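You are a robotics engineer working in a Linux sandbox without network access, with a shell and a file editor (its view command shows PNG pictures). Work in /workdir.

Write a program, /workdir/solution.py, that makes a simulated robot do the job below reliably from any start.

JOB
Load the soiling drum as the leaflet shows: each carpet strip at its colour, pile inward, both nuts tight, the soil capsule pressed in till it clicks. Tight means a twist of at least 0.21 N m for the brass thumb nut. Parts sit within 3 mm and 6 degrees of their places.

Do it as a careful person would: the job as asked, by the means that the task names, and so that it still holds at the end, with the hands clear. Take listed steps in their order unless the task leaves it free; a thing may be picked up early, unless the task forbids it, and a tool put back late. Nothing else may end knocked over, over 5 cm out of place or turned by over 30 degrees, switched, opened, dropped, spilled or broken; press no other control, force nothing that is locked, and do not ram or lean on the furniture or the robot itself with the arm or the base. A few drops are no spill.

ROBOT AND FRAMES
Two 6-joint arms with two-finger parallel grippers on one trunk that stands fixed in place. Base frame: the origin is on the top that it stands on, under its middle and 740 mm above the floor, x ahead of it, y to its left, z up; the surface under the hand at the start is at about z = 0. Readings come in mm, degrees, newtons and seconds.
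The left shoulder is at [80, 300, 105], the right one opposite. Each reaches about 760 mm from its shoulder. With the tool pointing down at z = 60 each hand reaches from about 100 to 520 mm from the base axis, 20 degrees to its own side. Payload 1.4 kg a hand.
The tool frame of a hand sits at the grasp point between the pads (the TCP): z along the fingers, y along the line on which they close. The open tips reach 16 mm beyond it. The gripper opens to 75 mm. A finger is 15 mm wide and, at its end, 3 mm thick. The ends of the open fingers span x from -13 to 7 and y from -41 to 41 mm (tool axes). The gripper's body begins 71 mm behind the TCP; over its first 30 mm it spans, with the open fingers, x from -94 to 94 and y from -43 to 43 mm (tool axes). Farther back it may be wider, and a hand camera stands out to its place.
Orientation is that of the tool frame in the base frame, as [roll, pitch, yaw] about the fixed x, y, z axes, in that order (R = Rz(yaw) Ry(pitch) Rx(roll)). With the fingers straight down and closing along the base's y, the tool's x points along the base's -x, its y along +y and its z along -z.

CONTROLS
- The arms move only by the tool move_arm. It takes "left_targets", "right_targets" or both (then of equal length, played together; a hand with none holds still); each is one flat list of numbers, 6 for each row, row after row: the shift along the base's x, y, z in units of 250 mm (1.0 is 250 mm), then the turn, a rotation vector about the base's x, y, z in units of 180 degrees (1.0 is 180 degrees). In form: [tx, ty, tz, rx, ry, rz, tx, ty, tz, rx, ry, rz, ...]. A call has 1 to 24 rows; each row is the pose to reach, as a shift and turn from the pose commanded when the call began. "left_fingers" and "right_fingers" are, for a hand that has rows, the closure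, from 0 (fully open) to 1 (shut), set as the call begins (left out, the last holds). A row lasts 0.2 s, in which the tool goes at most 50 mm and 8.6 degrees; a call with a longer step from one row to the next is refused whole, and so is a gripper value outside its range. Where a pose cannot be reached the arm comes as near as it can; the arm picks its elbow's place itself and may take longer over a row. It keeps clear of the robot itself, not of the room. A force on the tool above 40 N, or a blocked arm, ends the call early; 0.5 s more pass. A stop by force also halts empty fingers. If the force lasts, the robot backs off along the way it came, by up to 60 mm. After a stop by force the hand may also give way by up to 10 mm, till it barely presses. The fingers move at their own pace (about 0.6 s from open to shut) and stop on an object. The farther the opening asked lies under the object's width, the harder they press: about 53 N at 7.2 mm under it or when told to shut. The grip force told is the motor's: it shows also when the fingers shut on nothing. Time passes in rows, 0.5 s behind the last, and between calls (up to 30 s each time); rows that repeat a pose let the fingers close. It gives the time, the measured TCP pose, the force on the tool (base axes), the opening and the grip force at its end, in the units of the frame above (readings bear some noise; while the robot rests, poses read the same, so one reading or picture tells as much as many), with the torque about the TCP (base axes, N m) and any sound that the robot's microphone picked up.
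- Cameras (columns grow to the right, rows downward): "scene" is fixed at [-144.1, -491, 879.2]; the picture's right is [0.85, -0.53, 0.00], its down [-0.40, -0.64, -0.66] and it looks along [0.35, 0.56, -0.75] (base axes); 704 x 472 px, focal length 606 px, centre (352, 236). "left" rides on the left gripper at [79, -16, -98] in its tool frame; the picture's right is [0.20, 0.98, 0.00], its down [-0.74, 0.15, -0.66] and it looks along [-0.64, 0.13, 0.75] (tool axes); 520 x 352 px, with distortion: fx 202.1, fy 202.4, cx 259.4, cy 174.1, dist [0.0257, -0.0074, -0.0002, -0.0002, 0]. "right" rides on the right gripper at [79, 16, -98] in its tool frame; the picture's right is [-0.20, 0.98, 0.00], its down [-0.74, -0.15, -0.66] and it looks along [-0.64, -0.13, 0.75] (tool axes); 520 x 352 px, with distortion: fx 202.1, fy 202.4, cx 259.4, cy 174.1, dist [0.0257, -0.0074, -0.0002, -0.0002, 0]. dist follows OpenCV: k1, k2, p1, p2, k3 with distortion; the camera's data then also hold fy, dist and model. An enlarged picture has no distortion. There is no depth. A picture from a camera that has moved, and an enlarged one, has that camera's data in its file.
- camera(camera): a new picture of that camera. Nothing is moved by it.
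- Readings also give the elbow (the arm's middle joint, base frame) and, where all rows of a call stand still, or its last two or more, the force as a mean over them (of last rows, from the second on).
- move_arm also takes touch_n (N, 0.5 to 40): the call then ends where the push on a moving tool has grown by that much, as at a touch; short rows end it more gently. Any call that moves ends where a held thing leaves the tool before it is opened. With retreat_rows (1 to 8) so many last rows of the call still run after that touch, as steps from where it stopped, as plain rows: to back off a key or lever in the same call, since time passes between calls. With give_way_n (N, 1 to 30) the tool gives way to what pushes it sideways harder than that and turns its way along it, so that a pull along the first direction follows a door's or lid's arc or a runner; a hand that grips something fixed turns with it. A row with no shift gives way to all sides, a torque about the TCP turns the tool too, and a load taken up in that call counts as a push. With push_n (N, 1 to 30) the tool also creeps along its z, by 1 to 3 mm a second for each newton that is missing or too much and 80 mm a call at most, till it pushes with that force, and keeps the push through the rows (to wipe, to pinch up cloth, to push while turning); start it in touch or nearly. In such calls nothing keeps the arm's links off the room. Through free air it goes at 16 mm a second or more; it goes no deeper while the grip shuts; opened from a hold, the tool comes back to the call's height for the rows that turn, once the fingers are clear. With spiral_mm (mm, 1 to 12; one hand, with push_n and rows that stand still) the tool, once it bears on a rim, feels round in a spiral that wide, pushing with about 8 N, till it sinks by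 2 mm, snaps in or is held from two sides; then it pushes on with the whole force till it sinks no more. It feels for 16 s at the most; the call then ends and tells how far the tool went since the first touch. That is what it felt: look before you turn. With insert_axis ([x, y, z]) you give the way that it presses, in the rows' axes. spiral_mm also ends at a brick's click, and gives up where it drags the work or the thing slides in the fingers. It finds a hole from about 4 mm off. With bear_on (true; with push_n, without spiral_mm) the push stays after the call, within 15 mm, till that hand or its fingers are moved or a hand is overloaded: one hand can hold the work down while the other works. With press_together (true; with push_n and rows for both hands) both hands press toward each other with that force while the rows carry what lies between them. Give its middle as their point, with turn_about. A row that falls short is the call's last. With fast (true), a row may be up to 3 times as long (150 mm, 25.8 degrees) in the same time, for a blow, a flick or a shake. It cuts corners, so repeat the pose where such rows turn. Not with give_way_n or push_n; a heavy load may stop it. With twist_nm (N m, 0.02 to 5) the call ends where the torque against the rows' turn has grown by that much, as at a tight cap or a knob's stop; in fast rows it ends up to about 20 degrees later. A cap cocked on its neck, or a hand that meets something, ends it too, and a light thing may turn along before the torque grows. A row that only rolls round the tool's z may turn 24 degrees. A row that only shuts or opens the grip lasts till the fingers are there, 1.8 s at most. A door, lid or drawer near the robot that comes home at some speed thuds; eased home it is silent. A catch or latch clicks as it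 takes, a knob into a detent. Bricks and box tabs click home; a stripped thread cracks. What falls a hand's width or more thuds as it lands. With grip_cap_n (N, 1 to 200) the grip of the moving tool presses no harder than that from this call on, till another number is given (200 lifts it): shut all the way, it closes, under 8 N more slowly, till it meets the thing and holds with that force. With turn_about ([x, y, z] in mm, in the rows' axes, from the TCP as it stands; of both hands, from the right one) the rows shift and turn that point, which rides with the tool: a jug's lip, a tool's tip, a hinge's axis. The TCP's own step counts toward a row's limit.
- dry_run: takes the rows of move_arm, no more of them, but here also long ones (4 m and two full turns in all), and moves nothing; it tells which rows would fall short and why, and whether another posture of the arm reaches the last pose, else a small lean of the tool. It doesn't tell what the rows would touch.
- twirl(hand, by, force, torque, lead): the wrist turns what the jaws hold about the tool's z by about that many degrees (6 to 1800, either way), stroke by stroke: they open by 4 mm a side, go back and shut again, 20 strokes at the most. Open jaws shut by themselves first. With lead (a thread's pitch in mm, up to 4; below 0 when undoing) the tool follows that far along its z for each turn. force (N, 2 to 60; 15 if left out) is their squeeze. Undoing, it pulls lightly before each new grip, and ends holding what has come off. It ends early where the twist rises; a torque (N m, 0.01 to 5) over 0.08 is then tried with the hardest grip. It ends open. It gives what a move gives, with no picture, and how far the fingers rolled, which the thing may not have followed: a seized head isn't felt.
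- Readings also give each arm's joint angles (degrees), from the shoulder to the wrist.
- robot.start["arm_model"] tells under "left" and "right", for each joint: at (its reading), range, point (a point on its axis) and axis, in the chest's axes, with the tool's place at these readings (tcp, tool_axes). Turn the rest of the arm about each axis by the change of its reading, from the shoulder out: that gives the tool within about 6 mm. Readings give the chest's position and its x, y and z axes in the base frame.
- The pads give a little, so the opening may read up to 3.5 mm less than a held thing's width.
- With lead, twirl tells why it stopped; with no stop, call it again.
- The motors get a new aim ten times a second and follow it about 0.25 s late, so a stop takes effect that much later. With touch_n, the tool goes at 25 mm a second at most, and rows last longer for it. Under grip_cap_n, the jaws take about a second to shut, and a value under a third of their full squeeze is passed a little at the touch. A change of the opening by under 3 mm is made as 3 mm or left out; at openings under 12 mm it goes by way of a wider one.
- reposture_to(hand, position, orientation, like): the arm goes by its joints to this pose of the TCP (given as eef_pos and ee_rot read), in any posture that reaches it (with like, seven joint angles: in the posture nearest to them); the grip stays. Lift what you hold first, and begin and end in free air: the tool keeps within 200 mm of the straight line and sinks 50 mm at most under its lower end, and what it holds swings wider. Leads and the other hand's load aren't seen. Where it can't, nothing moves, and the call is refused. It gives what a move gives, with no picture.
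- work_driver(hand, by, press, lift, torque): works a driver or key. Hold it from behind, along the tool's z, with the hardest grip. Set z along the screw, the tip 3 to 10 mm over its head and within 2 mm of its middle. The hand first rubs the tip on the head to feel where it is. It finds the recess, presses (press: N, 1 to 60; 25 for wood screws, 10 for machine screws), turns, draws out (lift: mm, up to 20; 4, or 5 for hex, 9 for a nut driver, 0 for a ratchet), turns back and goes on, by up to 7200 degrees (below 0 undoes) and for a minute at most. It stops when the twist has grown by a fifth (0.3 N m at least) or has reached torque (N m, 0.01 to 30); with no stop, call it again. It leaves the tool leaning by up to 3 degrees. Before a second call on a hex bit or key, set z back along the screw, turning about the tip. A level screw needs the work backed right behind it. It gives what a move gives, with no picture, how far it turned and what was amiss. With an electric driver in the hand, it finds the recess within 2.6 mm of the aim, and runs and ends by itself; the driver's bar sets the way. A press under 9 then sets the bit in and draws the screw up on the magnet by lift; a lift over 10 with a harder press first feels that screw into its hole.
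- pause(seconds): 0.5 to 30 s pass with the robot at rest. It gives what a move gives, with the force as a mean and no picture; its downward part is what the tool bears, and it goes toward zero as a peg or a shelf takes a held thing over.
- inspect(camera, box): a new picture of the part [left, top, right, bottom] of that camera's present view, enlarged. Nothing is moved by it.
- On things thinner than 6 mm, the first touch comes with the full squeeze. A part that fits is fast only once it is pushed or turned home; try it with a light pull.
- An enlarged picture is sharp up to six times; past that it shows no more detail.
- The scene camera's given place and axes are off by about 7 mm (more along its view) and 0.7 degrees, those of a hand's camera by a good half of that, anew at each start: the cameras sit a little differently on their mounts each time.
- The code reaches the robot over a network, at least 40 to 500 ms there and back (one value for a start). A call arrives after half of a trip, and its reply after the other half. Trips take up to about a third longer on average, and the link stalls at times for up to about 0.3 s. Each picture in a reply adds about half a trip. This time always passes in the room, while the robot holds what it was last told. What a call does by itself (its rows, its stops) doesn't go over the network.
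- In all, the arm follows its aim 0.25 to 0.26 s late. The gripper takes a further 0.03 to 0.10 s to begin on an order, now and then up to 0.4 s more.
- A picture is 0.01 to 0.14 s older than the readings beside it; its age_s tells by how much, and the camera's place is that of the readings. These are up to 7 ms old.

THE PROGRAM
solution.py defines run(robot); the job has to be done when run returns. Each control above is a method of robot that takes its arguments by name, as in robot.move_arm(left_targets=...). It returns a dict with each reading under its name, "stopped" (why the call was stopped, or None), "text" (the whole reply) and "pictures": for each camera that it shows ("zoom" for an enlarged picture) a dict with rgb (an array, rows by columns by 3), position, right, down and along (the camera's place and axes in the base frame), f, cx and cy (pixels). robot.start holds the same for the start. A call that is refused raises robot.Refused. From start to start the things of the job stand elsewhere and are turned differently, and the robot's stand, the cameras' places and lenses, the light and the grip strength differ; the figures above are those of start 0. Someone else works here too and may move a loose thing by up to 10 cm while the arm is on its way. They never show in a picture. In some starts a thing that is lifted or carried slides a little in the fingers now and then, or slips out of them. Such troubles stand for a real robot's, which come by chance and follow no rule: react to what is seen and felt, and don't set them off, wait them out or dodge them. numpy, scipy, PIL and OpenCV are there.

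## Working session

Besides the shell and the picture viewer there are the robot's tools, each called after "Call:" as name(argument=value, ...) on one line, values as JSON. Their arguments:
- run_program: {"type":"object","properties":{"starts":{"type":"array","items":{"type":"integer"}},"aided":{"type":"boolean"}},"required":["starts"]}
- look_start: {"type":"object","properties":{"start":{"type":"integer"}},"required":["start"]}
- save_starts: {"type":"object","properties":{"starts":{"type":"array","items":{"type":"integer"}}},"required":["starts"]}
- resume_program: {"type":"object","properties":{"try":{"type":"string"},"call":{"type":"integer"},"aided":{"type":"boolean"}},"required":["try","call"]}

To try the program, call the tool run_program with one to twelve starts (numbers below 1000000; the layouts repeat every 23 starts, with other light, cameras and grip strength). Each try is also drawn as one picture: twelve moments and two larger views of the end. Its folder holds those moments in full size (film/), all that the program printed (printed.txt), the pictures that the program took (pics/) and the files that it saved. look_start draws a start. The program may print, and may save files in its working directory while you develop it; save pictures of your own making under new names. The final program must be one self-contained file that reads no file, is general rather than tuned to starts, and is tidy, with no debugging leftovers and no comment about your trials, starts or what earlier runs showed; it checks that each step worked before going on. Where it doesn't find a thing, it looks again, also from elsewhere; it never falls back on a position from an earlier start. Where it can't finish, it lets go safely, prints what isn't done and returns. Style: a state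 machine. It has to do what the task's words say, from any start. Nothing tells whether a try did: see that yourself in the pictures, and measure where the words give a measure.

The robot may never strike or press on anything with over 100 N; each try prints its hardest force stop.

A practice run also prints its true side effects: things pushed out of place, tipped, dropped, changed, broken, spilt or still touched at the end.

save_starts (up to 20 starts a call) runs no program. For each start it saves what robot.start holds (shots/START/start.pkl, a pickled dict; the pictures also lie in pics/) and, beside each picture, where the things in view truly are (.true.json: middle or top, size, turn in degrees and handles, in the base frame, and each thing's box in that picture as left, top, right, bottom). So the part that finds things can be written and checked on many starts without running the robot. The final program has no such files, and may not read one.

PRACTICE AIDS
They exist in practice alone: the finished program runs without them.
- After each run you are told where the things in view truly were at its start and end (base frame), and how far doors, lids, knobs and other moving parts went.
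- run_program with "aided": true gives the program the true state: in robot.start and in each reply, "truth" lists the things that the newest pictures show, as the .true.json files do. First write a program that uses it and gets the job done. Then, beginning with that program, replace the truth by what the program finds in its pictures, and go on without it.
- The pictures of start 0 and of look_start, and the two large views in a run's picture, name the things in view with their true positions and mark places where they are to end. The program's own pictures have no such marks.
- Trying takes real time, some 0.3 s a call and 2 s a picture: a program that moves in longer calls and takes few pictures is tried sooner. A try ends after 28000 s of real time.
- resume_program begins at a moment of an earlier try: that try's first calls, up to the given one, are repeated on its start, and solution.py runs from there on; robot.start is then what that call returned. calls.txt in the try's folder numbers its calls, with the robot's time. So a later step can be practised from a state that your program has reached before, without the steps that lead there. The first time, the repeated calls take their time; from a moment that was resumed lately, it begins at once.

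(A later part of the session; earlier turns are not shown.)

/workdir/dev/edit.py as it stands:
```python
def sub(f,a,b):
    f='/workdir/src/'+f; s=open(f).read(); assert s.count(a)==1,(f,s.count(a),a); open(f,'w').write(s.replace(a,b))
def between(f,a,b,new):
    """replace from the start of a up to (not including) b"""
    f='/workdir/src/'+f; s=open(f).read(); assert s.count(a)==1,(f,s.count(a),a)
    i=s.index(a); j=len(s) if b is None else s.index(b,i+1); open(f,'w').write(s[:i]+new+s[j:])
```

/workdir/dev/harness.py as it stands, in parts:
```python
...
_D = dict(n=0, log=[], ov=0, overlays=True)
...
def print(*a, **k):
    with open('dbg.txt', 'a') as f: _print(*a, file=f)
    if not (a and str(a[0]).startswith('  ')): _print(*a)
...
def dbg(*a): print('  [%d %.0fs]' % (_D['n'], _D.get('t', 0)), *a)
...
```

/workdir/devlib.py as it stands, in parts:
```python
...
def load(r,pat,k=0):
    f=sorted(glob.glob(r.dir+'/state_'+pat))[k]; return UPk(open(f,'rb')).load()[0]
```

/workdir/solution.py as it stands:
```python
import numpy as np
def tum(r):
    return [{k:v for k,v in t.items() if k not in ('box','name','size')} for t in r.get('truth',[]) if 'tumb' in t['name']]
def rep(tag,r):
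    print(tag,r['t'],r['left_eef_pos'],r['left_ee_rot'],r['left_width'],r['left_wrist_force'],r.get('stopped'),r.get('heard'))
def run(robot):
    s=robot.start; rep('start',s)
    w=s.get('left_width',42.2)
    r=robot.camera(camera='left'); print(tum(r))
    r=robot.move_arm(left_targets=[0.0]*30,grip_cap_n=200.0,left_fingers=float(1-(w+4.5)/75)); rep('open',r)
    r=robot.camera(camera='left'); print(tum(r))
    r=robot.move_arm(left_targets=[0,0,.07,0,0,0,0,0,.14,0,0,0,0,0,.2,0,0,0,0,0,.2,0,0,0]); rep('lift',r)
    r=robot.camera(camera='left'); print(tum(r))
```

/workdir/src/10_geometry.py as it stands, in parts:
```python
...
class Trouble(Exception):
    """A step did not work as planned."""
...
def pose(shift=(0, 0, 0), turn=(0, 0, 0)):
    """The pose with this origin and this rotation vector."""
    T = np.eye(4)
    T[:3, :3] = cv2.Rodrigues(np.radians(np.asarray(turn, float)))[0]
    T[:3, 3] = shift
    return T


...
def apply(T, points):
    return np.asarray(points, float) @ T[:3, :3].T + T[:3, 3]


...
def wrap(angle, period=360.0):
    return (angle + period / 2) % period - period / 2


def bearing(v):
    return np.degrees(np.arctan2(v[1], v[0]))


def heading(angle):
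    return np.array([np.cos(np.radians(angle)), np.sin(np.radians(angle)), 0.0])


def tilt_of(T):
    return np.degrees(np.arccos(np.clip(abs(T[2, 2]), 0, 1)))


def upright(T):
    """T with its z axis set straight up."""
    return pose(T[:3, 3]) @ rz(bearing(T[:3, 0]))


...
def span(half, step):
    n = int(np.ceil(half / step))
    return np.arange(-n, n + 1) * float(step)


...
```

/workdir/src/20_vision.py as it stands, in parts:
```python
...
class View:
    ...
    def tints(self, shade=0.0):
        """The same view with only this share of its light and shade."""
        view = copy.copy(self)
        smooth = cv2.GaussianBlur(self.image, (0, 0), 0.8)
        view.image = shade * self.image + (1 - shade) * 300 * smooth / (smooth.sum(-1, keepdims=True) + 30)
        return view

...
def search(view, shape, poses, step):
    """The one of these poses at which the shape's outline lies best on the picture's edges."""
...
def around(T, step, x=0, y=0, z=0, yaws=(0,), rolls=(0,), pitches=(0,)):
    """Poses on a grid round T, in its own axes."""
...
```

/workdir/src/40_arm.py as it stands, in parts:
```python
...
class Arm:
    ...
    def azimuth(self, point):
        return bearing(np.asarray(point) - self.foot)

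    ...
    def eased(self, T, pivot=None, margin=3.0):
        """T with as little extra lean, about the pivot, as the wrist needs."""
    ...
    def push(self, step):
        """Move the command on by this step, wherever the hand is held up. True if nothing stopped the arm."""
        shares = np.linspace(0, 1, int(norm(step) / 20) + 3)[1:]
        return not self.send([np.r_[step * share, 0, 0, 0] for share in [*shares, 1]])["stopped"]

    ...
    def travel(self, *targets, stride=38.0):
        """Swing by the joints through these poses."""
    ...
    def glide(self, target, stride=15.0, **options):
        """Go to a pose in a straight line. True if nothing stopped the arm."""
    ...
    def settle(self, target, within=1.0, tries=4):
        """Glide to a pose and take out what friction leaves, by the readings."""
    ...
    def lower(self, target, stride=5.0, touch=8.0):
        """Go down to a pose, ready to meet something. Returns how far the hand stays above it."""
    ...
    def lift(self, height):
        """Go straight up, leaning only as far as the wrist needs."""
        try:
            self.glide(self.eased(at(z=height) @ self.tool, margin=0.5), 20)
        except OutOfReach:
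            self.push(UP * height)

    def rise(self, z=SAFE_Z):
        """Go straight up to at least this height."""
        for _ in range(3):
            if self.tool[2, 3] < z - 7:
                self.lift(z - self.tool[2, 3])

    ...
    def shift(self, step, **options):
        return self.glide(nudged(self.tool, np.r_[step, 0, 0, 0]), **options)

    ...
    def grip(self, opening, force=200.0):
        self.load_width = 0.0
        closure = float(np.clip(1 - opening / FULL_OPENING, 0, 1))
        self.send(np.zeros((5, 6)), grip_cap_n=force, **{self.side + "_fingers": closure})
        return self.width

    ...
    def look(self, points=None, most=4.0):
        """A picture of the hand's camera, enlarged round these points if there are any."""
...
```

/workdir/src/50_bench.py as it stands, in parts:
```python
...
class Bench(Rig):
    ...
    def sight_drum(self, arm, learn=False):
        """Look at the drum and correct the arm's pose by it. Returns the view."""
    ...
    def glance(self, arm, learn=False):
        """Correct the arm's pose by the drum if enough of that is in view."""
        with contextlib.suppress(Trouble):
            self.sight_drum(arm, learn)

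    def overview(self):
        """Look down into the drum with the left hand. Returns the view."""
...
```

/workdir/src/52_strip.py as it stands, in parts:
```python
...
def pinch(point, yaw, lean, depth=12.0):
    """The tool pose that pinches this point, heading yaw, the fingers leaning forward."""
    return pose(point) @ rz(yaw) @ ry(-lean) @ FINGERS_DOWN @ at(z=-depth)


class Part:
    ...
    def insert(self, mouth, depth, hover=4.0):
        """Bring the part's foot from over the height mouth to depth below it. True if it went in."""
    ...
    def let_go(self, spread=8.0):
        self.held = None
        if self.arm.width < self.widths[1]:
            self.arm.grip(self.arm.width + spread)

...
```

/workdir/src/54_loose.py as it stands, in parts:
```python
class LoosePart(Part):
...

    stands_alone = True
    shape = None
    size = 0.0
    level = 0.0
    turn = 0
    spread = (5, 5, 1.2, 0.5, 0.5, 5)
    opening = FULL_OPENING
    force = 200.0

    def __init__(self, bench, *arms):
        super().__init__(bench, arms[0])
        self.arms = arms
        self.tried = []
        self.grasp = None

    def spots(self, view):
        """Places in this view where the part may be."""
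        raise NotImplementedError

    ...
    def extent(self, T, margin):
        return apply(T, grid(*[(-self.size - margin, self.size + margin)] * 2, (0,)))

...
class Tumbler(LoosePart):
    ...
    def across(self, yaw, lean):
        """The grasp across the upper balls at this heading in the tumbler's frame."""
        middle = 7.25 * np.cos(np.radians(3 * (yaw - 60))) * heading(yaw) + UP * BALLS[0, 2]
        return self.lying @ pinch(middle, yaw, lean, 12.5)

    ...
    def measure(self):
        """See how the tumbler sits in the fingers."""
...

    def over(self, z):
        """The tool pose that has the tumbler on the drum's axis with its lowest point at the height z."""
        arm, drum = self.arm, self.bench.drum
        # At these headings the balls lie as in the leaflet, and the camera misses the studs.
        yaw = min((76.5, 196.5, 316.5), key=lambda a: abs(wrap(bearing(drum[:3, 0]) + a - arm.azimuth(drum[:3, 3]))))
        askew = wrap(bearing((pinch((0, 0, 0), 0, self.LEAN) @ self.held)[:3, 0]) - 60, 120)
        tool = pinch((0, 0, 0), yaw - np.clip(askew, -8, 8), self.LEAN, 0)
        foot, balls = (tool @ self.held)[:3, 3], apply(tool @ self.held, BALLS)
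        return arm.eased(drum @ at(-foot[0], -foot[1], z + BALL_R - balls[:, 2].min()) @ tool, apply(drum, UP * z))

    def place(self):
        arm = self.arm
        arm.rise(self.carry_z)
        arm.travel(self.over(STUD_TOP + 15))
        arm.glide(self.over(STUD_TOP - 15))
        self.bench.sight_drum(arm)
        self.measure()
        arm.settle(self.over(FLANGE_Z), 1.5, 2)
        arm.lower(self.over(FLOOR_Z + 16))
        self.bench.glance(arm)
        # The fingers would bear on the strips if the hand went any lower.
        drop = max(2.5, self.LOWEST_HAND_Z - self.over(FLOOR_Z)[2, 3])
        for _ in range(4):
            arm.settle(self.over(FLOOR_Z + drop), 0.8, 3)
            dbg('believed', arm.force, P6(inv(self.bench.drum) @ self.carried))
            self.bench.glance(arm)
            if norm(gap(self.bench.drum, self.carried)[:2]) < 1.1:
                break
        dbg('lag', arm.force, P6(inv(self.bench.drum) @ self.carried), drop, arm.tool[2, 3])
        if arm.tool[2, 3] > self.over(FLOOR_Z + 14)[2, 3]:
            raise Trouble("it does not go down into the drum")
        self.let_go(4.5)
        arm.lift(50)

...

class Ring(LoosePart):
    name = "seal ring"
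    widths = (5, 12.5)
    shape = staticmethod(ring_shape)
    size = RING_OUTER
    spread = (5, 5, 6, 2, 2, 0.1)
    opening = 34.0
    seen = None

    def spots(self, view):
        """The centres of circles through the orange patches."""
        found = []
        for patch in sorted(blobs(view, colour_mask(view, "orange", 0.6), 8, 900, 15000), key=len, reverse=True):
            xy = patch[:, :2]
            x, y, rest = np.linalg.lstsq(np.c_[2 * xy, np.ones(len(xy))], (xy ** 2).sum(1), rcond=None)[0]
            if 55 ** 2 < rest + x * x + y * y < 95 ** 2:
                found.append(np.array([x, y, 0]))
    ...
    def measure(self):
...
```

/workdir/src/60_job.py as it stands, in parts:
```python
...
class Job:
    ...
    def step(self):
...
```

Call:
resume_program(try="038_start165", call=261, aided=true)

```text
start 165: the program ran to its end; ended at 373 s after 5 calls; force stops 0; side effects: none; picture: runs/041_start165/film.png
truly, at the start (base frame, mm): cream carpet strip middle [312.0, 285.0, 48.0], turned -90.0 degrees; red carpet strip middle [312.0, 375.0, 48.0], turned -90.0 degrees; cream carpet strip middle [358.0, 285.0, 48.0], turned -90.0 degrees; red carpet strip middle [358.0, 375.0, 48.0], turned -90.0 degrees; cream carpet strip middle [404.0, 285.0, 48.0], turned -90.0 degrees; red carpet strip middle [404.0, 375.0, 48.0], turned -90.0 degrees; studded tumbler middle [141.0, -91.0, 19.0], turned -87.0 degrees; orange seal ring middle [399.0, 551.0, 8.0], turned -97.0 degrees; clear drum lid middle [369.0, -157.0, 17.0], turned -88.0 degrees; brass thumb nut middle [209.0, -22.0, 10.0], turned -74.0 degrees; brass thumb nut middle [204.0, -114.0, 10.0], turned -95.0 degrees; soil capsule middle [240.0, 440.0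, 34.0], turned -90.0 degrees; notebook middle [575.0, -370.0, 7.0], turned -86.0 degrees; soiling drum middle [295.0, 110.0, 61.0], turned -90.0 degrees; leaflet middle [588.0, 110.0, 133.0], turned -90.0 degrees
truly, at the end (base frame, mm): cream carpet strip middle [269.0, 66.0, 49.0], turned 150.0 degrees; red carpet strip middle [244.0, 111.0, 49.0], turned 91.0 degrees; cream carpet strip middle [269.0, 154.0, 49.0], turned 30.0 degrees; red carpet strip middle [320.0, 66.0, 49.0], turned -150.0 degrees; cream carpet strip middle [346.0, 111.0, 49.0], turned -90.0 degrees; red carpet strip middle [321.0, 154.0, 49.0], turned -30.0 degrees; studded tumbler middle [297.0, 106.0, 25.0], turned 30.0 degrees; orange seal ring middle [399.0, 551.0, 8.0], turned -97.0 degrees; clear drum lid middle [369.0, -157.0, 17.0], turned -88.0 degrees; brass thumb nut middle [209.0, -22.0, 10.0], turned -74.0 degrees; brass thumb nut middle [204.0, -114.0, 10.0], turned -95.0 degrees; soil capsule middle [240.0, 440.0, 34.0], turned -90.0 degrees; soiling drum middle [295.0, 110.0, 61.0], turned -90.0 degrees; leaflet middle [588.0, 110.0, 133.0], turned -90.0 degrees; notebook middle [575.0, -370.0, 7.0], turned -86.0 degrees
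start 370.0 [296.8, 107.3, 50.1] [-176.5, 23.2, 136.3] 42.2 [0.1, 0.2, -0.8] None None
[{'centre': [296.0, 108.0, 31.0], 'yaw': 31.0, 'tilt': 7, 'foot_top_z': [1.0, 61.0]}]
open 371.7 [295.7, 105.9, 52.1] [-175.8, 23.1, 136.6] 47.0 [-0.8, -0.7, 0.3] None None
[{'centre': [297.0, 106.0, 25.0], 'yaw': 30.0, 'tilt': 0, 'foot_top_z': [-1.0, 51.0]}]
lift 373.4 [298.9, 105.6, 101.3] [-176.2, 23.6, 136.5] 47.2 [-0.4, 0.5, -0.4] None None
[{'centre': [297.0, 106.0, 25.0], 'yaw': 30.0, 'tilt': 0, 'foot_top_z': [-1.0, 51.0]}]
```

```bash
cd /workdir; cp final_038.py solution.py; cat dev/tum.py; cat build.py; ls dev; ls runs | tr '\n' ' ' | cut -c1-2500
```

```text
def main(job):
    b=job.bench
    job.parts=[Tumbler(b,b.left,b.right),Ring(b,b.left)]
    while job.state!='end': job.step()
"""build.py [main file] [resume state]  -> solution.py (dev);  build.py final -> clean file"""
import sys,glob,re
src='\n\n'.join(open(f).read() for f in sorted(glob.glob('/workdir/src/[0-9]*.py')))
if sys.argv[1]=='final':
    src=''.join(l for l in src.splitlines(True) if not re.match(r'\s*(dbg|snap)\(',l))
    open(sys.argv[2] if len(sys.argv)>2 else '/workdir/solution.py','w').write(src)
else:
    res=None
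    if len(sys.argv)>2:
        res=glob.glob('/workdir/'+sys.argv[2]); assert len(res)==1,res; res=res[0]; print(res)
    open('/workdir/solution.py','w').write(src+'\n\nRESUME=%r\n'%res+open('/workdir/dev/harness.py').read()+'\n'+open('/workdir/dev/'+sys.argv[1]+'.py').read())
compile(open('/workdir/solution.py').read(),'s','exec')
all.py
cap.py
drop.py
dry.py
edit.py
harness.py
lint.py
m1.py
m2.py
m3.py
m4.py
m5.py
m6.py
m7.py
ring.py
summ.py
tum.py
003_start1 004_start1 005_start1 006_start1 007_start15 007_start2 007_start5 007_start9 008_start2 008_start9 009_start15 009_start2 009_start30 009_start5 010_start2 011_start2 012_start2 013_start2 014_start2 015_start2 016_start2 017_start2 018_start2 019_start2 020_start2 021_start2 022_start2 023_start2 024_start2 025_start11 025_start18 025_start3 025_start7 026_start100 026_start101 026_start102 026_start103 026_start104 026_start105 026_start106 026_start107 027_start101 027_start104 027_start105 027_start106 027_start107 027_start108 027_start109 027_start110 027_start111 027_start112 027_start113 027_start114 028_start107 029_start107 030_start105 031_start105 032_start111 033_start111 034_start113 035_start115 035_start116 035_start117 035_start118 035_start119 035_start120 035_start121 035_start122 035_start123 035_start124 035_start130 035_start133 036_start134 036_start135 036_start136 036_start137 036_start138 036_start139 036_start140 036_start141 036_start142 036_start143 036_start144 036_start145 037_start146 037_start147 037_start148 037_start149 037_start150 037_start151 037_start152 037_start153 037_start154 037_start155 037_start161 037_start163 038_start156 038_start157 038_start158 038_start159 038_start160 038_start162 038_start164 038_start165 038_start166 038_start167 038_start168 038_start169 040_start165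 041_start165 
```

```bash
cd /workdir; cat > v/sl.py <<'E'
import glob,re,numpy as np
for d in sorted(glob.glob('runs/03[567]_*')):
    cur='';t0=0;k=0;out=[]
    for l in open(d+'/dbg.txt'):
        m=re.search(r'== (\w+) (.*)',l)
        if m: cur=m[2]
        m=re.search(r'(\d+)s\] take',l)
        if m: t0=int(m[1]);k=0; tk=np.array(re.search(r'\[([-\d. ]+)\]$',l.strip())[1].split(),float)
        m=re.search(r'(\d+)s\] held (\w+ )?\[([-\d. ]+)\]',l)
        if m:
            v=np.array(m[3].split(),float); k+=1
            lim=(4.5,4) if k==1 else (1.5,2)
            if 'lid' in cur or 'ring' in cur: lim=(7,4)
            if abs(v[:3]).max()>lim[0] or abs(v[3:]).max()>lim[1]: out.append('%s #%d +%ds %s'%(cur[:12],k,int(m[1])-t0,np.round(v,0).astype(int).tolist()))
    if out: print(d[5:],' | '.join(out)[:420])
E
python3 v/sl.py
```

```text
035_start115 thumb nut 2 #2 +11s [-1, 3, 2, 0, -1, 0]
035_start116 red strip 3 #2 +20s [-1, 1, 2, 0, 0, 0]
035_start120 cream strip  #1 +6s [0, 1, 5, -1, 0, 0]
035_start122 red strip 1 #1 +7s [0, 2, 5, -1, 0, 0]
035_start123 cream strip  #1 +8s [0, 1, -6, -6, 0, 0] | red strip 3 #1 +11s [0, 2, 2, 10, 1, 0]
035_start124 red strip 2 #1 +8s [1, 0, 1, -7, -2, 0] | red strip 2 #2 +18s [-2, 1, 0, -1, -1, 0]
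035_start130 red strip 2 #2 +15s [1, 0, -2, 0, -1, 0] | thumb nut 2 #2 +13s [-1, 1, 2, 0, 0, 0]
036_start134 cream strip  #1 +9s [0, 1, 5, -1, 1, 0]
036_start135 tumbler #1 +8s [1, -2, 0, -6, -3, 0]
036_start136 red strip 2 #1 +8s [0, 0, -6, -5, 0, 0] | red strip 2 #2 +24s [0, -1, 3, -1, 0, 0]
036_start140 cream strip  #1 +7s [0, 2, 5, -1, 0, 0]
036_start142 cream strip  #1 +7s [0, 1, 5, 0, 0, 0] | red strip 1 #1 +8s [0, 1, 5, 0, 0, 0] | lid #5 +27s [0, 0, -1, 0, 0, 5]
036_start143 cream strip  #1 +9s [0, -1, 6, 1, 1, 0]
037_start150 cream strip  #2 +20s [-1, 0, -3, 0, 0, 0]
037_start154 thumb nut 2 #2 +13s [-1, 3, 1, 0, 0, 0]
037_start161 red strip 1 #1 +7s [0, 1, 5, 0, 1, 0] | red strip 3 #2 +18s [0, 1, -4, 0, -1, 0]
037_start163 red strip 1 #2 +16s [-2, 2, 0, 0, -1, 0] | tumbler #1 +8s [0, -1, 5, 1, 1, 0]
```

```bash
cd /workdir; python3 - <<'E'
import sys; sys.path.insert(0,'dev')
from edit import *
between('54_loose.py','''    def over(self, z):
        """The tool pose that has the tumbler''','class Ring(LoosePart):','''    def approach(self):
        """The hand's heading in the drum: the balls then lie as in the leaflet, and the camera misses the studs."""
        drum = self.bench.drum
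        yaws = bearing(drum[:3, 0]) + np.array([76.5, 196.5, 316.5])
        return yaws[np.abs(wrap(yaws - self.arm.azimuth(drum[:3, 3]))).argmin()]

    def over(self, z):
        """The tool pose that has the tumbler on the drum's axis with its lowest point at the height z."""
        middle = apply(self.bench.drum, UP * z)
        askew = wrap(bearing((pinch((0, 0, 0), 0, self.LEAN) @ self.held)[:3, 0]) - 60, 120)
        tool = pinch((0, 0, 0), self.approach() - np.clip(askew, -8, 8), self.LEAN, 0)
        foot, balls = (tool @ self.held)[:3, 3], apply(tool @ self.held, BALLS)
        return self.arm.eased(pose(middle) @ at(-foot[0], -foot[1], BALL_R - balls[:, 2].min()) @ tool, middle)

    def sink_to(self, target):
        """Steer by the drum to this pose, but no lower than the strips let the fingers go."""
        arm = self.arm
        target = at(z=max(0, self.LOWEST_HAND_Z - target[2, 3])) @ target
        if arm.tool[2, 3] > target[2, 3] + 15:
            arm.lower(at(z=11) @ target)
            self.bench.glance(arm)
        for _ in range(4):
            arm.settle(target, 0.8, 3)
            self.bench.glance(arm)
            dbg('sunk', arm.force, gap(target, arm.tool), arm.tool[2, 3])
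            if norm(gap(arm.tool @ at(z=25), target @ at(z=25))[:2]) < 1.1:
                break
        if arm.tool[2, 3] > target[2, 3] + 9:
            raise Trouble("the hand does not get down into the drum")

    def place(self):
        arm = self.arm
        arm.rise(self.carry_z)
        arm.travel(self.over(STUD_TOP + 15))
        arm.glide(self.over(STUD_TOP - 15))
        self.bench.sight_drum(arm)
        self.measure()
        arm.settle(self.over(FLANGE_Z), 1.5, 2)
        arm.lower(self.over(50))
        self.measure()
        self.sink_to(self.over(FLOOR_Z + 2.5))
        dbg('lag', arm.force, P6(inv(self.bench.drum) @ self.carried), arm.tool[2, 3])
        self.let_go(4.5)
        arm.lift(50)

    def check(self):
        self.bench.overview()
        floor = self.bench.drum @ at(z=FLOOR_Z)
        view = self.bench.left.look(self.extent(floor, 20)).tints(0.4)
        start = search(view, tumbler_shape, around(floor, 2, 18, 18, 0, span(self.turn, 8)), 2)
        fit = Fit([(view, tumbler_shape)], start, (5, 5, 0.5, 0.5, 0.5, 5), (3, 2, 2), contrast=4)
        dbg('check', P6(inv(floor) @ fit.T), fit.hits, round(fit.share, 2))
        self.seen = at(z=FLOOR_Z - fit.T[2, 3]) @ upright(fit.T) if fit.share > 0.42 else None
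        return self.seen is not None and norm(gap(floor, self.seen)[:2]) < 2.6

    def mend(self):
        """Pinch it with the very tips and slide it to the middle."""
        if self.seen is None:
            return False
        arm = self.arm = self.bench.left
        self.lying, ahead = self.seen, heading(self.approach())
        askew = wrap(bearing(self.lying[:3, 0]) + 60 - self.approach(), 120)
        off = gap(self.bench.drum, self.lying)[:3]
        if abs(askew) > 20 or norm(off[:2]) > 10:
            raise Trouble("it lies where the fingers cannot take it")
        grasp = self.across(self.approach() + askew - bearing(self.lying[:3, 0]), self.LEAN)
        grasp = pose(-ahead * max(0, off @ ahead)) @ grasp
        arm.travel(arm.eased(at(z=95) @ grasp))
        arm.grip(48)
        self.sink_to(grasp)
        if not self.widths[0] < arm.grip(0, 15.0) < self.widths[1]:
            raise Trouble("the grip missed")
        self.held = inv(arm.tool) @ self.lying
        self.held = at(y=-self.held[1, 3]) @ self.held
        dbg('pinched', arm.width, apply(self.held, BALLS[::2]).ravel())
        self.sink_to(self.over(FLOOR_Z))
        self.let_go(4.5)
        arm.lift(50)
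        return True


''')
sub('54_loose.py','''    force = 200.0

    def __init__(self, bench, *arms):''','''    force = 200.0
    seen = None

    def __init__(self, bench, *arms):''')
sub('54_loose.py','''    opening = 34.0
    seen = None
''','''    opening = 34.0
''')
E
cat > dev/mend.py <<'E'
def main(job):
    b=job.bench; p=job.part
    for a in (b.left,b.right): a.load_width=0.0
    def truth(): return [(t['centre'],t['yaw'],t['tilt']) for t in _D.get('truth',[]) if 'tumb' in t['name']]
    while job.state!='check': job.step()
    p.check(); print('start',truth())
    over=Tumbler.over
    for ang in (0,90,180,270,45,200):
        sh=4.5*heading(p.approach()+ang)
        try:
            Tumbler.over=lambda s,z: pose(sh)@over(s,z)
            p.mend(); ok=p.check(); print('moved',ang,sh[:2],ok,truth())
            Tumbler.over=over
            p.mend(); ok=p.check(); print('   mended',ok,truth()); _print('mended',ok,truth())
        except Trouble as e:
            print('trouble',e); p.let_go(); p.arm.lift(50); p.check()
E
ls runs/037_start147 | grep state | sed -n 28,38p
```

```text
state_0174_secure.pkl
state_0177_pick.pkl
state_0182_place.pkl
state_0195_check.pkl
state_0198_find.pkl
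state_0198_secure.pkl
state_0203_pick.pkl
state_0215_place.pkl
state_0228_check.pkl
state_0232_find.pkl
state_0232_secure.pkl
```

```bash
cd /workdir; python3 build.py mend 'runs/037_start147/state_0215_place*'
```

```text
/workdir/runs/037_start147/state_0215_place.pkl
```

Call:
resume_program(try="037_start147", call=215, aided=true)

```text
start 147: the program ran to its end; ended at 710 s after 383 calls; force stops 0; side effects: none; picture: runs/042_start147/film.png
truly, at the start (base frame, mm): cream carpet strip middle [312.0, 285.0, 48.0], turned -90.0 degrees; red carpet strip middle [312.0, 375.0, 48.0], turned -90.0 degrees; cream carpet strip middle [358.0, 285.0, 48.0], turned -90.0 degrees; red carpet strip middle [358.0, 375.0, 48.0], turned -90.0 degrees; cream carpet strip middle [404.0, 285.0, 48.0], turned -90.0 degrees; red carpet strip middle [404.0, 375.0, 48.0], turned -90.0 degrees; studded tumbler middle [84.0, -112.0, 19.0], turned -71.0 degrees; orange seal ring middle [386.0, 530.0, 8.0], turned -91.0 degrees; clear drum lid middle [369.0, -138.0, 17.0], turned -93.0 degrees; brass thumb nut middle [140.0, 25.0, 10.0], turned -106.0 degrees; brass thumb nut middle [121.0, -41.0, 10.0], turned -110.0 degrees; soil capsule middle [240.0, 440.0, 34.0], turned -90.0 degrees; notebook middle [575.0, -370.0, 7.0], turned -86.0 degrees; soiling drum middle [295.0, 110.0, 61.0], turned -90.0 degrees; leaflet middle [588.0, 110.0, 133.0], turned -90.0 degrees
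truly, at the end (base frame, mm): cream carpet strip middle [270.0, 66.0, 49.0], turned 150.0 degrees; red carpet strip middle [245.0, 110.0, 49.0], turned 90.0 degrees; cream carpet strip middle [270.0, 155.0, 49.0], turned 30.0 degrees; red carpet strip middle [320.0, 66.0, 49.0], turned -150.0 degrees; cream carpet strip middle [346.0, 111.0, 49.0], turned -90.0 degrees; red carpet strip middle [321.0, 155.0, 49.0], turned -30.0 degrees; studded tumbler middle [298.0, 109.0, 25.0], turned 32.0 degrees; orange seal ring middle [386.0, 530.0, 8.0], turned -91.0 degrees; clear drum lid middle [369.0, -138.0, 17.0], turned -93.0 degrees; brass thumb nut middle [140.0, 25.0, 10.0], turned -106.0 degrees; brass thumb nut middle [121.0, -41.0, 10.0], turned -110.0 degrees; soiling drum middle [295.0, 111.0, 61.0], turned -90.0 degrees; leaflet middle [588.0, 110.0, 133.0], turned -90.0 degrees; notebook middle [575.0, -370.0, 7.0], turned -86.0 degrees
start [([296.0, 109.0, 25.0], 32.0, 0)]
moved 0 [ 3.29 -3.07] True [([296.0, 108.0, 25.0], 28.0, 0)]
mended False [([296.0, 105.0, 25.0], 31.0, 0)]
moved 90 [3.07 3.29] False [([298.0, 106.0, 25.0], 31.0, 0)]
mended False [([298.0, 106.0, 25.0], 31.0, 0)]
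moved 180 [-3.29  3.07] False [([299.0, 107.0, 25.0], 31.0, 0)]
trouble the left hand met something
trouble the left hand met something
moved 45 [4.5  0.15] False [([298.0, 108.0, 25.0], 31.0, 0)]
mended False [([298.0, 108.0, 25.0], 32.0, 0)]
moved 200 [-4.14  1.76] False [([297.0, 108.0, 25.0], 31.0, 0)]
mended False [([298.0, 109.0, 25.0], 32.0, 0)]
real 868 s cpu 16 s calls 598 robot 710 s
```

```bash
cd /workdir; grep -v "every row\|would fall\|stops so far\| drum left" runs/042_start147/dbg.txt | cut -c1-170 | head -90
```

```text
  [215 0s] == place tumbler
  [220 322s] held [-2.21  0.47 -0.    0.67  3.29  0.74] 0.79 42.2
  [224 327s] held [-0.45  0.12  0.38  0.11  2.52 -0.1 ] 0.56 42.2
  [230 333s] sunk [ 0.5 -0.8 -2.2] [ 0.34 -0.49  0.41 -0.14  0.11  0.06] 51.41438752792597
  [230 333s] lag [ 0.5 -0.8 -2.2] [  0.26  -0.59  10.77  -6.48   3.92 136.38] 51.41438752792597
  [236 339s] check [ 0.91  0.29 -1.59 -0.03  0.13 16.84] 56 1.0
start [([296.0, 109.0, 25.0], 32.0, 0)]
  [244 350s] sunk [-3.   1.   4.2] [ 0.34 -0.48  2.58  0.01 -0.26  0.07] 53.57605148600123
  [245 352s] pinched 42.6 [  2.29  12.61  16.96  22.31   0.07   8.44   2.28 -12.5   16.91]
  [249 355s] sunk [-4.4  3.2  4.9] [-2.53  3.07 -0.08  0.86  0.75  0.31] 52.02649176187852
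  [253 358s] sunk [-6.7  3.5  7.9] [-2.4   2.93 -0.22  0.58  0.59  0.03] 51.890162179227005
  [257 362s] sunk [-5.9  4.5  9.4] [-2.32  2.74 -0.33  0.36  0.33  0.04] 51.774826457680355
  [261 365s] sunk [-9.7  7.2 10.7] [-2.22  2.54 -0.29  0.52  0.52  0.31] 51.81798474857941
  [267 371s] check [ 1.08 -0.9  -1.53 -0.13  0.19 13.27] 55 1.0
moved 0 [ 3.29 -3.07] True [([296.0, 108.0, 25.0], 28.0, 0)]
  [275 382s] sunk [-2.   0.2  5.4] [ 0.94 -0.96  2.39 -0.2  -0.77  0.07] 53.38829097773096
  [279 385s] sunk [-4.1  1.2  4.6] [-0.73 -1.95  0.77 -0.12  0.36 -0.42] 51.76781190931955
  [283 388s] sunk [-3.6 -1.5  5.4] [-0.49 -2.18  0.48 -0.64  0.04 -0.41] 51.478965209934316
  [287 392s] sunk [-4.4 -1.3  5.6] [-0.49 -2.04  0.43 -0.5   0.07 -0.17] 51.426629754629374
  [288 394s] pinched 42.6 [  1.26  12.55  16.06  21.32   0.11   7.47   1.38 -12.56  15.98]
  [292 396s] sunk [-1.  -2.1  4.6] [ 0.84 -0.89 -0.46 -0.51  0.06  0.36] 50.540138255265276
  [296 400s] sunk [-1.4 -2.2  3.2] [ 0.8  -0.85 -0.58 -0.21 -0.16  0.32] 50.41867565360015
  [300 403s] sunk [-0.7 -3.6  3.5] [ 0.65 -0.84 -0.59  0.12 -0.15 -0.15] 50.40619948083115
   [301] left hand out of reach, approached as far as the arm can: row 1 (row 1: the arm can't take that pose from this posture; short by 0.0 mm and 5.0 degrees)
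  [306 409s] check [ 1.62 -4.65 -1.46 -0.02  0.15 16.56] 56 1.0
   mended False [([296.0, 105.0, 25.0], 31.0, 0)]
  [314 420s] sunk [ 0.2 -1.3  1. ] [ 0.3  -0.45 -0.64 -0.33  0.12 -0.08] 50.364859706074114
  [315 422s] pinched 42.6 [ -2.7   12.41  17.01  17.37  -0.1    8.57  -2.61 -12.71  17.09]
  [319 425s] sunk [-2.8 -1.2 -3.3] [-1.87 -4.93  0.69 -1.13  0.3  -0.65] 51.68536604251267
  [323 428s] sunk [-2.3 -4.7 -0.3] [-1.52 -4.57  0.7  -0.98  0.19 -0.11] 51.7033755494343
  [327 431s] sunk [-4.8 -9.1  1.1] [-1.43 -4.39  0.75 -0.97  0.4  -0.09] 51.748580863392505
  [331 435s] sunk [-6.3 -9.6  0.5] [-1.49 -4.23  0.7  -0.94  0.25 -0.54] 51.69768371411673
  [337 441s] check [ 3.58 -3.95 -1.29 -0.14  0.1  15.89] 55 1.0
moved 90 [3.07 3.29] False [([298.0, 106.0, 25.0], 31.0, 0)]
  [344 451s] sunk [-0.5 -1.1  1.7] [ 0.03 -0.26  0.29 -0.13 -0.21  0.09] 51.29477811055978
  [345 453s] pinched 42.4 [ -2.95  12.62  18.33  17.03   0.08   9.72  -2.95 -12.49  18.27]
  [349 456s] sunk [-1.9  0.4 -0.3] [ 1.21 -1.81  1.14 -0.56 -0.46 -0.22] 52.46133992187987
  [353 459s] sunk [-0.7 -1.3  1.7] [ 1.19 -1.72  1.2  -0.53 -0.39 -0.04] 52.521939149122744
  [357 462s] sunk [-0.1 -1.6  2.2] [ 1.32 -1.78  1.2  -0.41 -0.26 -0.03] 52.51957516386699
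  [361 465s] sunk [ 0.3 -2.5  2.9] [ 2.15 -2.53  0.68 -0.7  -0.5  -0.04] 52.001522799983334
  [367 472s] check [ 3.19 -3.43 -1.39 -0.11  0.2  16.42] 55 1.0
   mended False [([298.0, 106.0, 25.0], 31.0, 0)]
  [375 483s] sunk [-1.   0.4  1.4] [-0.13 -0.87  0.5  -0.06  0.07  0.02] 51.50206167342917
  [376 485s] pinched 42.5 [ -2.99  12.54  17.38  17.1   -0.01   9.02  -2.97 -12.58  17.38]
  [380 488s] sunk [ 1.7 -1.5  0.3] [ 3.91 -3.7   0.97 -1.08 -0.84  0.03] 51.96914703769147
  [384 491s] sunk [ 2.8 -3.5 -1.5] [ 3.54 -2.65  1.43 -0.76 -0.89  0.34] 52.42628339948084
  [388 494s] sunk [ 2.3 -4.3  0.9] [ 3.24 -2.29  1.33 -0.45 -0.57  0.31] 52.32856692851051
  [392 498s] sunk [ 4.4 -4.7  0.3] [ 3.46 -2.38  1.56 -0.73 -1.    0.21] 52.556271942470396
  [398 504s] check [ 3.96 -2.55 -1.38 -0.12  0.2  16.88] 55 1.0
moved 180 [-3.29  3.07] False [([299.0, 107.0, 25.0], 31.0, 0)]
  [406 515s] sunk [-1.8  2.1  4.1] [ 0.68 -0.54  2.8   0.19 -0.08 -0.02] 53.80467726481619
  [407 517s] pinched 41.2 [ -1.49  12.59  19.98  18.54   0.03  11.51  -1.5  -12.52  19.96]
   [408] stopped: stopped in row 2 (left hand): the held thing left the tool; the commanded pose is now the measured one
   [408] stopped in row 2 (left hand): the held thing left the tool; the commanded pose is now the measured one
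trouble the left hand met something
  [414 526s] check [ 3.8  -2.97 -1.45 -0.06  0.15 18.28] 55 1.0
  [422 537s] sunk [-2.3  1.9  4.3] [ 0.35 -0.23  2.96 -0.11 -0.32 -0.18] 53.95685077259323
  [423 539s] pinched 42.2 [ -2.63  12.6   18.13  17.39   0.     9.69  -2.69 -12.51  18.12]
  [427 542s] sunk [0.4 0.3 0.8] [ 5.51  0.06  0.1  -0.15 -1.63  0.13] 51.402301310044024
  [431 546s] sunk [3.5 1.  2.4] [ 3.51  0.36  0.87  0.1  -0.74  0.06] 52.16926276900636
   [432] stopped: stopped in row 2 (left hand): the held thing left the tool; the commanded pose is now the measured one
   [432] stopped in row 2 (left hand): the held thing left the tool; the commanded pose is now the measured one
trouble the left hand met something
  [438 554s] check [ 3.17 -3.38 -1.49 -0.12  0.25  7.38] 55 0.98
  [446 565s] sunk [0.3 0.1 3.4] [ 0.41 -1.88  1.92 -0.61 -0.35 -0.21] 52.92326440268974
  [450 568s] sunk [-1.3  0.8  6.6] [ 0.54 -1.82  1.84 -0.28 -0.37 -0.13] 52.83718420450807
  [454 572s] sunk [-2.8  0.   6.9] [ 0.51 -1.69  1.77 -0.19 -0.28 -0.2 ] 52.77166475652914
  [458 575s] sunk [-4.1 -1.3 10. ] [ 0.45 -1.79  1.7  -0.5  -0.18 -0.35] 52.702096242482085
  [459 577s] pinched 42.4 [ -0.97  12.47  17.94  19.02  -0.12   9.4   -0.97 -12.64  18.02]
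  [463 580s] sunk [-2.4 -0.7  8.4] [-2.42 -4.5  -0.6  -1.23  0.99  0.6 ] 51.19785358439285
  [467 583s] sunk [-4.  -3.8  8.1] [-2.28 -3.97 -0.7  -0.92  0.3  -0.65] 51.10414369947904
  [471 586s] sunk [-5.5 -5.4  6.3] [-1.55 -3.14 -0.79 -0.42  0.31 -0.5 ] 51.00939722399582
  [475 589s] sunk [-5.9 -8.9  5.6] [-1.25 -1.68 -0.86 -0.15  0.06 -0.51] 50.94376723699884
  [481 596s] check [ 3.34 -1.98 -1.43 -0.08  0.21 16.13] 55 1.0
moved 45 [4.5  0.15] False [([298.0, 108.0, 25.0], 31.0, 0)]
  [489 606s] sunk [-1.9 -0.6  4.4] [-0.05 -1.79  1.68 -0.25 -0.3  -0.42] 52.67659681640605
  [493 610s] sunk [-2.6 -0.5  6.2] [-0.23 -1.89  1.78 -0.46  0.1  -0.18] 52.77701724696559
  [497 613s] sunk [-4.4 -2.9  9.1] [-0.11 -1.71  1.51 -0.36 -0.04 -0.29] 52.50559844609223
  [501 616s] sunk [-5.2 -1.4  7. ] [ 0.16 -1.94  1.09 -0.31 -0.4  -0.03] 52.09474894393804
  [502 618s] pinched 42.6 [ -1.21  12.67  17.03  18.74   0.11   8.36  -1.24 -12.45  16.95]
  [506 621s] sunk [-1.9 -4.1  5.5] [ 3.23 -1.63 -0.27 -0.41 -0.46 -0.12] 50.72676374560877
  [510 624s] sunk [ 1.2 -4.1  4.2] [ 2.91 -1.49 -0.19 -0.59 -0.85  0.26] 50.8146842622666
  [514 627s] sunk [ 1.8 -2.4  4.2] [ 1.67 -0.49  0.3  -0.06 -0.38  0.3 ] 51.29989232180034
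  [518 630s] sunk [ 0.6 -3.5  3.6] [ 0.94  0.23  0.72 -0.14 -0.2   0.11] 51.723988881515695
  [524 637s] check [ 3.02 -1.52 -1.45 -0.08  0.18 17.63] 55 1.0
   mended False [([298.0, 108.0, 25.0], 32.0, 0)]
  [532 648s] sunk [-1.8  1.4  4.9] [ 0.71 -0.51  2.53  0.09 -0.31 -0.06] 53.52682620195687
  [533 650s] pinched 42.6 [ -0.53  12.64  16.86  19.43   0.06   8.25  -0.58 -12.47  16.81]
  [537 653s] sunk [-0.5 -1.   2.2] [ 4.54 -1.36  1.19 -0.71 -0.97 -0.17] 52.19416731607134
  [541 656s] sunk [ 1.6 -0.3  3.4] [ 2.86 -0.    2.01 -0.03 -0.55  0.26] 53.005370559191476
```

```bash
cd /workdir; python3 - <<'E'
import pickle
L=pickle.load(open('runs/042_start147/log.pkl','rb'))
for e in L:
    if e[0]=='call' and 216<=e[1]<=236 and 'truth' in e[4]:
        print(e[1],e[2],[(t['centre'],t['yaw'],t['tilt']) for t in e[4]['truth'] if 'tumb' in t['name']])
E
cat > dev/depth.py <<'E'
def main(job):
    b=job.bench; p=job.part; arm=b.left
    for a in (b.left,b.right): a.load_width=0.0
    b.overview(); arm.grip(44)
    yaw0=p.approach(); mid=b.drum[:3,3]
    for dyaw,lean in [(0,23),(0,26),(0,29),(0,32),(6,26),(13.5,26)]:
        yaw=yaw0+dyaw
        def T(h,z): return pinch(mid+heading(yaw)*(7.25+h)+UP*z,yaw,lean,12.5)
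        try:
            arm.travel(arm.eased(T(0,130))); arm.glide(T(0,60)); b.glance(arm)
            for h in (-3,0,3):
                arm.settle(T(h,50),0.7,3)
                arm.glide(T(h,28),3); b.glance(arm)
                ball=apply(inv(pinch(mid,yaw,0,0)@ry(180)),apply(arm.tool,(0,0,12.5)))
                print('yaw',dyaw,'lean',lean,'h',h,'contact at',ball,'tcp z %.1f'%arm.tool[2,3],arm.force,'%.1f'%tilt_of(arm.tool))
                arm.push(UP*22)
            arm.lift(60)
        except Trouble as e: print(e)
E
python3 build.py depth 'runs/037_start147/state_0198_find*'
```

```text
216 move_arm [([85.0, -110.0, 154.0], -70.0, 2)]
217 move_arm [([293.0, 106.0, 160.0], 32.0, 3)]
218 move_arm [([295.0, 110.0, 125.0], 32.0, 4)]
219 inspect [([295.0, 110.0, 125.0], 32.0, 4)]
220 inspect [([295.0, 110.0, 125.0], 32.0, 4)]
221 move_arm [([293.0, 110.0, 97.0], 32.0, 4)]
222 move_arm [([293.0, 111.0, 97.0], 32.0, 4)]
223 move_arm [([295.0, 109.0, 73.0], 31.0, 5)]
224 inspect [([295.0, 109.0, 73.0], 31.0, 5)]
225 move_arm [([294.0, 111.0, 41.0], 31.0, 5)]
226 camera [([294.0, 111.0, 41.0], 31.0, 5)]
227 move_arm [([293.0, 111.0, 30.0], 31.0, 4)]
228 move_arm [([294.0, 110.0, 30.0], 32.0, 4)]
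229 move_arm [([294.0, 110.0, 30.0], 32.0, 4)]
230 camera [([294.0, 110.0, 30.0], 32.0, 4)]
231 move_arm [([295.0, 109.0, 26.0], 32.0, 2)]
232 move_arm [([296.0, 109.0, 25.0], 32.0, 0)]
233 move_arm [([296.0, 109.0, 25.0], 32.0, 0)]
234 move_arm [([296.0, 109.0, 25.0], 32.0, 0)]
235 inspect [([296.0, 109.0, 25.0], 32.0, 0)]
236 inspect [([296.0, 109.0, 25.0], 32.0, 0)]
/workdir/runs/037_start147/state_0198_find.pkl
```

Call:
resume_program(try="037_start147", call=198, aided=true)

```text
start 147: the program ran to its end; ended at 471 s after 145 calls; force stops 0; side effects: none; picture: runs/043_start147/film.png
truly, at the start (base frame, mm): cream carpet strip middle [312.0, 285.0, 48.0], turned -90.0 degrees; red carpet strip middle [312.0, 375.0, 48.0], turned -90.0 degrees; cream carpet strip middle [358.0, 285.0, 48.0], turned -90.0 degrees; red carpet strip middle [358.0, 375.0, 48.0], turned -90.0 degrees; cream carpet strip middle [404.0, 285.0, 48.0], turned -90.0 degrees; red carpet strip middle [404.0, 375.0, 48.0], turned -90.0 degrees; studded tumbler middle [84.0, -112.0, 19.0], turned -71.0 degrees; orange seal ring middle [386.0, 530.0, 8.0], turned -91.0 degrees; clear drum lid middle [369.0, -138.0, 17.0], turned -93.0 degrees; brass thumb nut middle [140.0, 25.0, 10.0], turned -106.0 degrees; brass thumb nut middle [121.0, -41.0, 10.0], turned -110.0 degrees; soil capsule middle [240.0, 440.0, 34.0], turned -90.0 degrees; notebook middle [575.0, -370.0, 7.0], turned -86.0 degrees; soiling drum middle [295.0, 110.0, 61.0], turned -90.0 degrees; leaflet middle [588.0, 110.0, 133.0], turned -90.0 degrees
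truly, at the end (base frame, mm): cream carpet strip middle [270.0, 65.0, 49.0], turned 150.0 degrees; red carpet strip middle [244.0, 109.0, 49.0], turned 90.0 degrees; cream carpet strip middle [270.0, 154.0, 49.0], turned 30.0 degrees; red carpet strip middle [320.0, 66.0, 49.0], turned -150.0 degrees; cream carpet strip middle [347.0, 109.0, 49.0], turned -90.0 degrees; red carpet strip middle [321.0, 154.0, 49.0], turned -30.0 degrees; studded tumbler middle [84.0, -112.0, 19.0], turned -71.0 degrees; orange seal ring middle [386.0, 530.0, 8.0], turned -91.0 degrees; clear drum lid middle [369.0, -138.0, 17.0], turned -93.0 degrees; brass thumb nut middle [140.0, 25.0, 10.0], turned -106.0 degrees; brass thumb nut middle [121.0, -41.0, 10.0], turned -110.0 degrees; soil capsule middle [240.0, 440.0, 34.0], turned -90.0 degrees; soiling drum middle [295.0, 110.0, 61.0], turned -90.0 degrees; leaflet middle [588.0, 110.0, 133.0], turned -90.0 degrees; notebook middle [575.0, -370.0, 7.0], turned -86.0 degrees
yaw 0 lean 23 h -3 contact at [ 8.71 -0.55 37.63] tcp z 49.0 [-2.9  0.9  6. ] 24.0
yaw 0 lean 23 h 0 contact at [ 9.06  1.44 39.26] tcp z 50.7 [-4.7  0.8  9.4] 24.0
yaw 0 lean 23 h 3 contact at [12.41  0.16 42.93] tcp z 54.3 [-6.  1. 11.] 24.5
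yaw 0 lean 26 h -3 contact at [11.91 -1.02 37.45] tcp z 48.5 [-0.3 -1.   4.7] 27.9
yaw 0 lean 26 h 0 contact at [12.54 -1.7  36.63] tcp z 47.7 [-0.6 -1.5  5.3] 27.7
yaw 0 lean 26 h 3 contact at [11.83 -0.53 36.  ] tcp z 47.2 [-2.3  1.1  5.8] 26.9
yaw 0 lean 29 h -3 contact at [14.34 -0.47 40.14] tcp z 50.8 [-0.7  0.8  6.2] 31.5
yaw 0 lean 29 h 0 contact at [14.02 -0.14 40.15] tcp z 50.8 [-1.5 -0.8  3.9] 31.1
yaw 0 lean 29 h 3 contact at [15.61  0.09 37.33] tcp z 48.1 [-2.6  0.4  6.5] 30.3
yaw 0 lean 32 h -3 contact at [14.37 -0.13 43.46] tcp z 53.7 [-2.5 -0.2  8.6] 34.8
yaw 0 lean 32 h 0 contact at [18.46 -1.93 41.1 ] tcp z 51.3 [ 0.  -0.2  6.4] 35.0
yaw 0 lean 32 h 3 contact at [18.16 -1.79 40.57] tcp z 50.9 [-2.1 -0.2  5.1] 34.1
yaw 6 lean 26 h -3 contact at [10.53 -1.3  33.75] tcp z 44.8 [ 0.  -1.   2.2] 27.5
yaw 6 lean 26 h 0 contact at [10.57 -1.16 34.15] tcp z 45.3 [-1.4 -0.9  2.7] 26.9
yaw 6 lean 26 h 3 contact at [12.17  0.95 37.68] tcp z 48.9 [-4.1  2.1  8.1] 26.4
yaw 13.5 lean 26 h -3 contact at [ 6.52  1.27 29.58] tcp z 40.8 [-0.6 -1.5  1.1] 26.4
yaw 13.5 lean 26 h 0 contact at [ 6.87 -0.57 29.8 ] tcp z 41.0 [-0.1  0.   0.7] 26.2
yaw 13.5 lean 26 h 3 contact at [12.23  0.34 35.32] tcp z 46.5 [-3.7  1.   6.9] 26.1
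real 302 s cpu 29 s calls 343 robot 471 s
```

```bash
cd /workdir; python3 - <<'E'
import sys; sys.path.insert(0,'dev')
from edit import *
between('54_loose.py','''    def sink_to(self, target):''','''    def place(self):
        arm = self.arm
        arm.rise(self.carry_z)
        arm.travel(self.over(STUD_TOP + 15))''','''    def sink_to(self, target):
        """Steer to this pose inside the drum by the sight of the drum."""
        arm = self.arm
        if arm.tool[2, 3] > target[2, 3] + 15:
            arm.lower(at(z=11) @ target)
            self.bench.glance(arm)
        for _ in range(4):
            arm.settle(target, 0.8, 3)
            self.bench.glance(arm)
            dbg('sunk', arm.force, gap(target, arm.tool), arm.tool[2, 3])
            if norm(gap(arm.tool @ at(z=25), target @ at(z=25))[:2]) < 1.1:
                break
        if arm.tool[2, 3] > target[2, 3] + 9:
            raise Trouble("the hand does not get down into the drum")

''')
sub('54_loose.py','''        self.sink_to(self.over(FLOOR_Z + 2.5))
''','''        # The fingers would bear on the strips if the hand went any lower.
        self.sink_to(self.over(FLOOR_Z + max(2.5, self.LOWEST_HAND_Z - self.over(FLOOR_Z)[2, 3])))
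''')
sub('54_loose.py','np.clip(askew, -8, 8)','np.clip(askew, -16, 8)')
between('54_loose.py','''    def mend(self):
        """Pinch it''','class Ring(LoosePart):','''    def mend(self):
        """Take it again and set it in the middle. Turned toward a corner, the fingers get down far enough."""
        if self.seen is None:
            return False
        arm = self.arm = self.bench.left
        askew = wrap(bearing(self.seen[:3, 0]) + 60 - self.approach(), 120)
        off, yaw = gap(self.bench.drum, self.seen)[:3], self.approach() + 13.5
        if abs(askew) > 15 or norm(off[:2]) > 9:
            raise Trouble("it lies where the fingers cannot take it")
        pair = apply(self.seen, UP * BALLS[0, 2]) + 7.25 * heading(self.approach() + askew)
        grasp = pinch(pair - heading(yaw) * (off @ heading(yaw)) / 2, yaw, self.LEAN + 2, 12.5)
        arm.travel(arm.eased(at(z=95) @ grasp))
        arm.grip(47)
        self.sink_to(grasp)
        if not self.widths[0] < arm.grip(0, 20.0) < self.widths[1]:
            raise Trouble("the grip missed")
        self.held = at(y=-apply(inv(arm.tool), pair)[1]) @ inv(arm.tool) @ self.seen
        dbg('pinched', arm.width, apply(self.held, BALLS[::2]).ravel())
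        arm.shift(UP * 4)
        self.sink_to(self.over(FLOOR_Z + 3))
        self.let_go(4.5)
        arm.lift(50)
        return True


''')
E
cat > dev/mend.py <<'E'
def main(job):
    b=job.bench; p=job.part
    for a in (b.left,b.right): a.load_width=0.0
    def truth(): return [(t['centre'],t['yaw'],t['tilt']) for t in _D.get('truth',[]) if 'tumb' in t['name']]
    while job.state!='check': job.step()
    p.check(); print('start',truth())
    over=Tumbler.over
    for ang in (0,90,180,270):
        sh=4.5*heading(p.approach()+ang)
        try:
            Tumbler.over=lambda s,z: pose(sh)@over(s,z)
            p.mend(); ok=p.check(); print('moved',ang,sh[:2],ok,truth())
            Tumbler.over=over
            p.mend(); ok=p.check(); print('mended',ok,truth())
        except Trouble as e:
            print('trouble',e); p.let_go(); p.arm.lift(50); p.check()
E
python3 build.py mend 'runs/037_start147/state_0215_place*'
```

```text
/workdir/runs/037_start147/state_0215_place.pkl
```

Call:
resume_program(try="037_start147", call=215, aided=true)

```text
start 147: the program ran to its end; ended at 570 s after 239 calls; force stops 0; side effects: none; picture: runs/044_start147/film.png
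truly, at the start (base frame, mm): cream carpet strip middle [312.0, 285.0, 48.0], turned -90.0 degrees; red carpet strip middle [312.0, 375.0, 48.0], turned -90.0 degrees; cream carpet strip middle [358.0, 285.0, 48.0], turned -90.0 degrees; red carpet strip middle [358.0, 375.0, 48.0], turned -90.0 degrees; cream carpet strip middle [404.0, 285.0, 48.0], turned -90.0 degrees; red carpet strip middle [404.0, 375.0, 48.0], turned -90.0 degrees; studded tumbler middle [84.0, -112.0, 19.0], turned -71.0 degrees; orange seal ring middle [386.0, 530.0, 8.0], turned -91.0 degrees; clear drum lid middle [369.0, -138.0, 17.0], turned -93.0 degrees; brass thumb nut middle [140.0, 25.0, 10.0], turned -106.0 degrees; brass thumb nut middle [121.0, -41.0, 10.0], turned -110.0 degrees; soil capsule middle [240.0, 440.0, 34.0], turned -90.0 degrees; notebook middle [575.0, -370.0, 7.0], turned -86.0 degrees; soiling drum middle [295.0, 110.0, 61.0], turned -90.0 degrees; leaflet middle [588.0, 110.0, 133.0], turned -90.0 degrees
truly, at the end (base frame, mm): cream carpet strip middle [270.0, 65.0, 49.0], turned 150.0 degrees; red carpet strip middle [244.0, 109.0, 49.0], turned 90.0 degrees; cream carpet strip middle [270.0, 154.0, 49.0], turned 30.0 degrees; red carpet strip middle [320.0, 65.0, 49.0], turned -150.0 degrees; cream carpet strip middle [346.0, 110.0, 49.0], turned -90.0 degrees; red carpet strip middle [321.0, 154.0, 49.0], turned -30.0 degrees; studded tumbler middle [295.0, 108.0, 25.0], turned 32.0 degrees; orange seal ring middle [386.0, 530.0, 8.0], turned -91.0 degrees; clear drum lid middle [369.0, -138.0, 17.0], turned -93.0 degrees; brass thumb nut middle [140.0, 25.0, 10.0], turned -106.0 degrees; brass thumb nut middle [121.0, -41.0, 10.0], turned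 -110.0 degrees; soiling drum middle [295.0, 110.0, 61.0], turned -90.0 degrees; leaflet middle [588.0, 110.0, 133.0], turned -90.0 degrees; notebook middle [575.0, -370.0, 7.0], turned -86.0 degrees
start [([295.0, 110.0, 25.0], 31.0, 0)]
moved 0 [ 3.29 -3.07] True [([294.0, 110.0, 25.0], 32.0, 0)]
mended True [([294.0, 109.0, 25.0], 31.0, 0)]
moved 90 [3.07 3.29] False [([298.0, 111.0, 25.0], 30.0, 0)]
mended True [([295.0, 109.0, 25.0], 32.0, 0)]
moved 180 [-3.29  3.07] False [([290.0, 112.0, 25.0], 31.0, 0)]
mended True [([294.0, 110.0, 25.0], 31.0, 0)]
moved 270 [-3.07 -3.29] True [([293.0, 108.0, 25.0], 34.0, 0)]
mended True [([295.0, 108.0, 25.0], 32.0, 0)]
real 452 s cpu 9 s calls 454 robot 570 s
```

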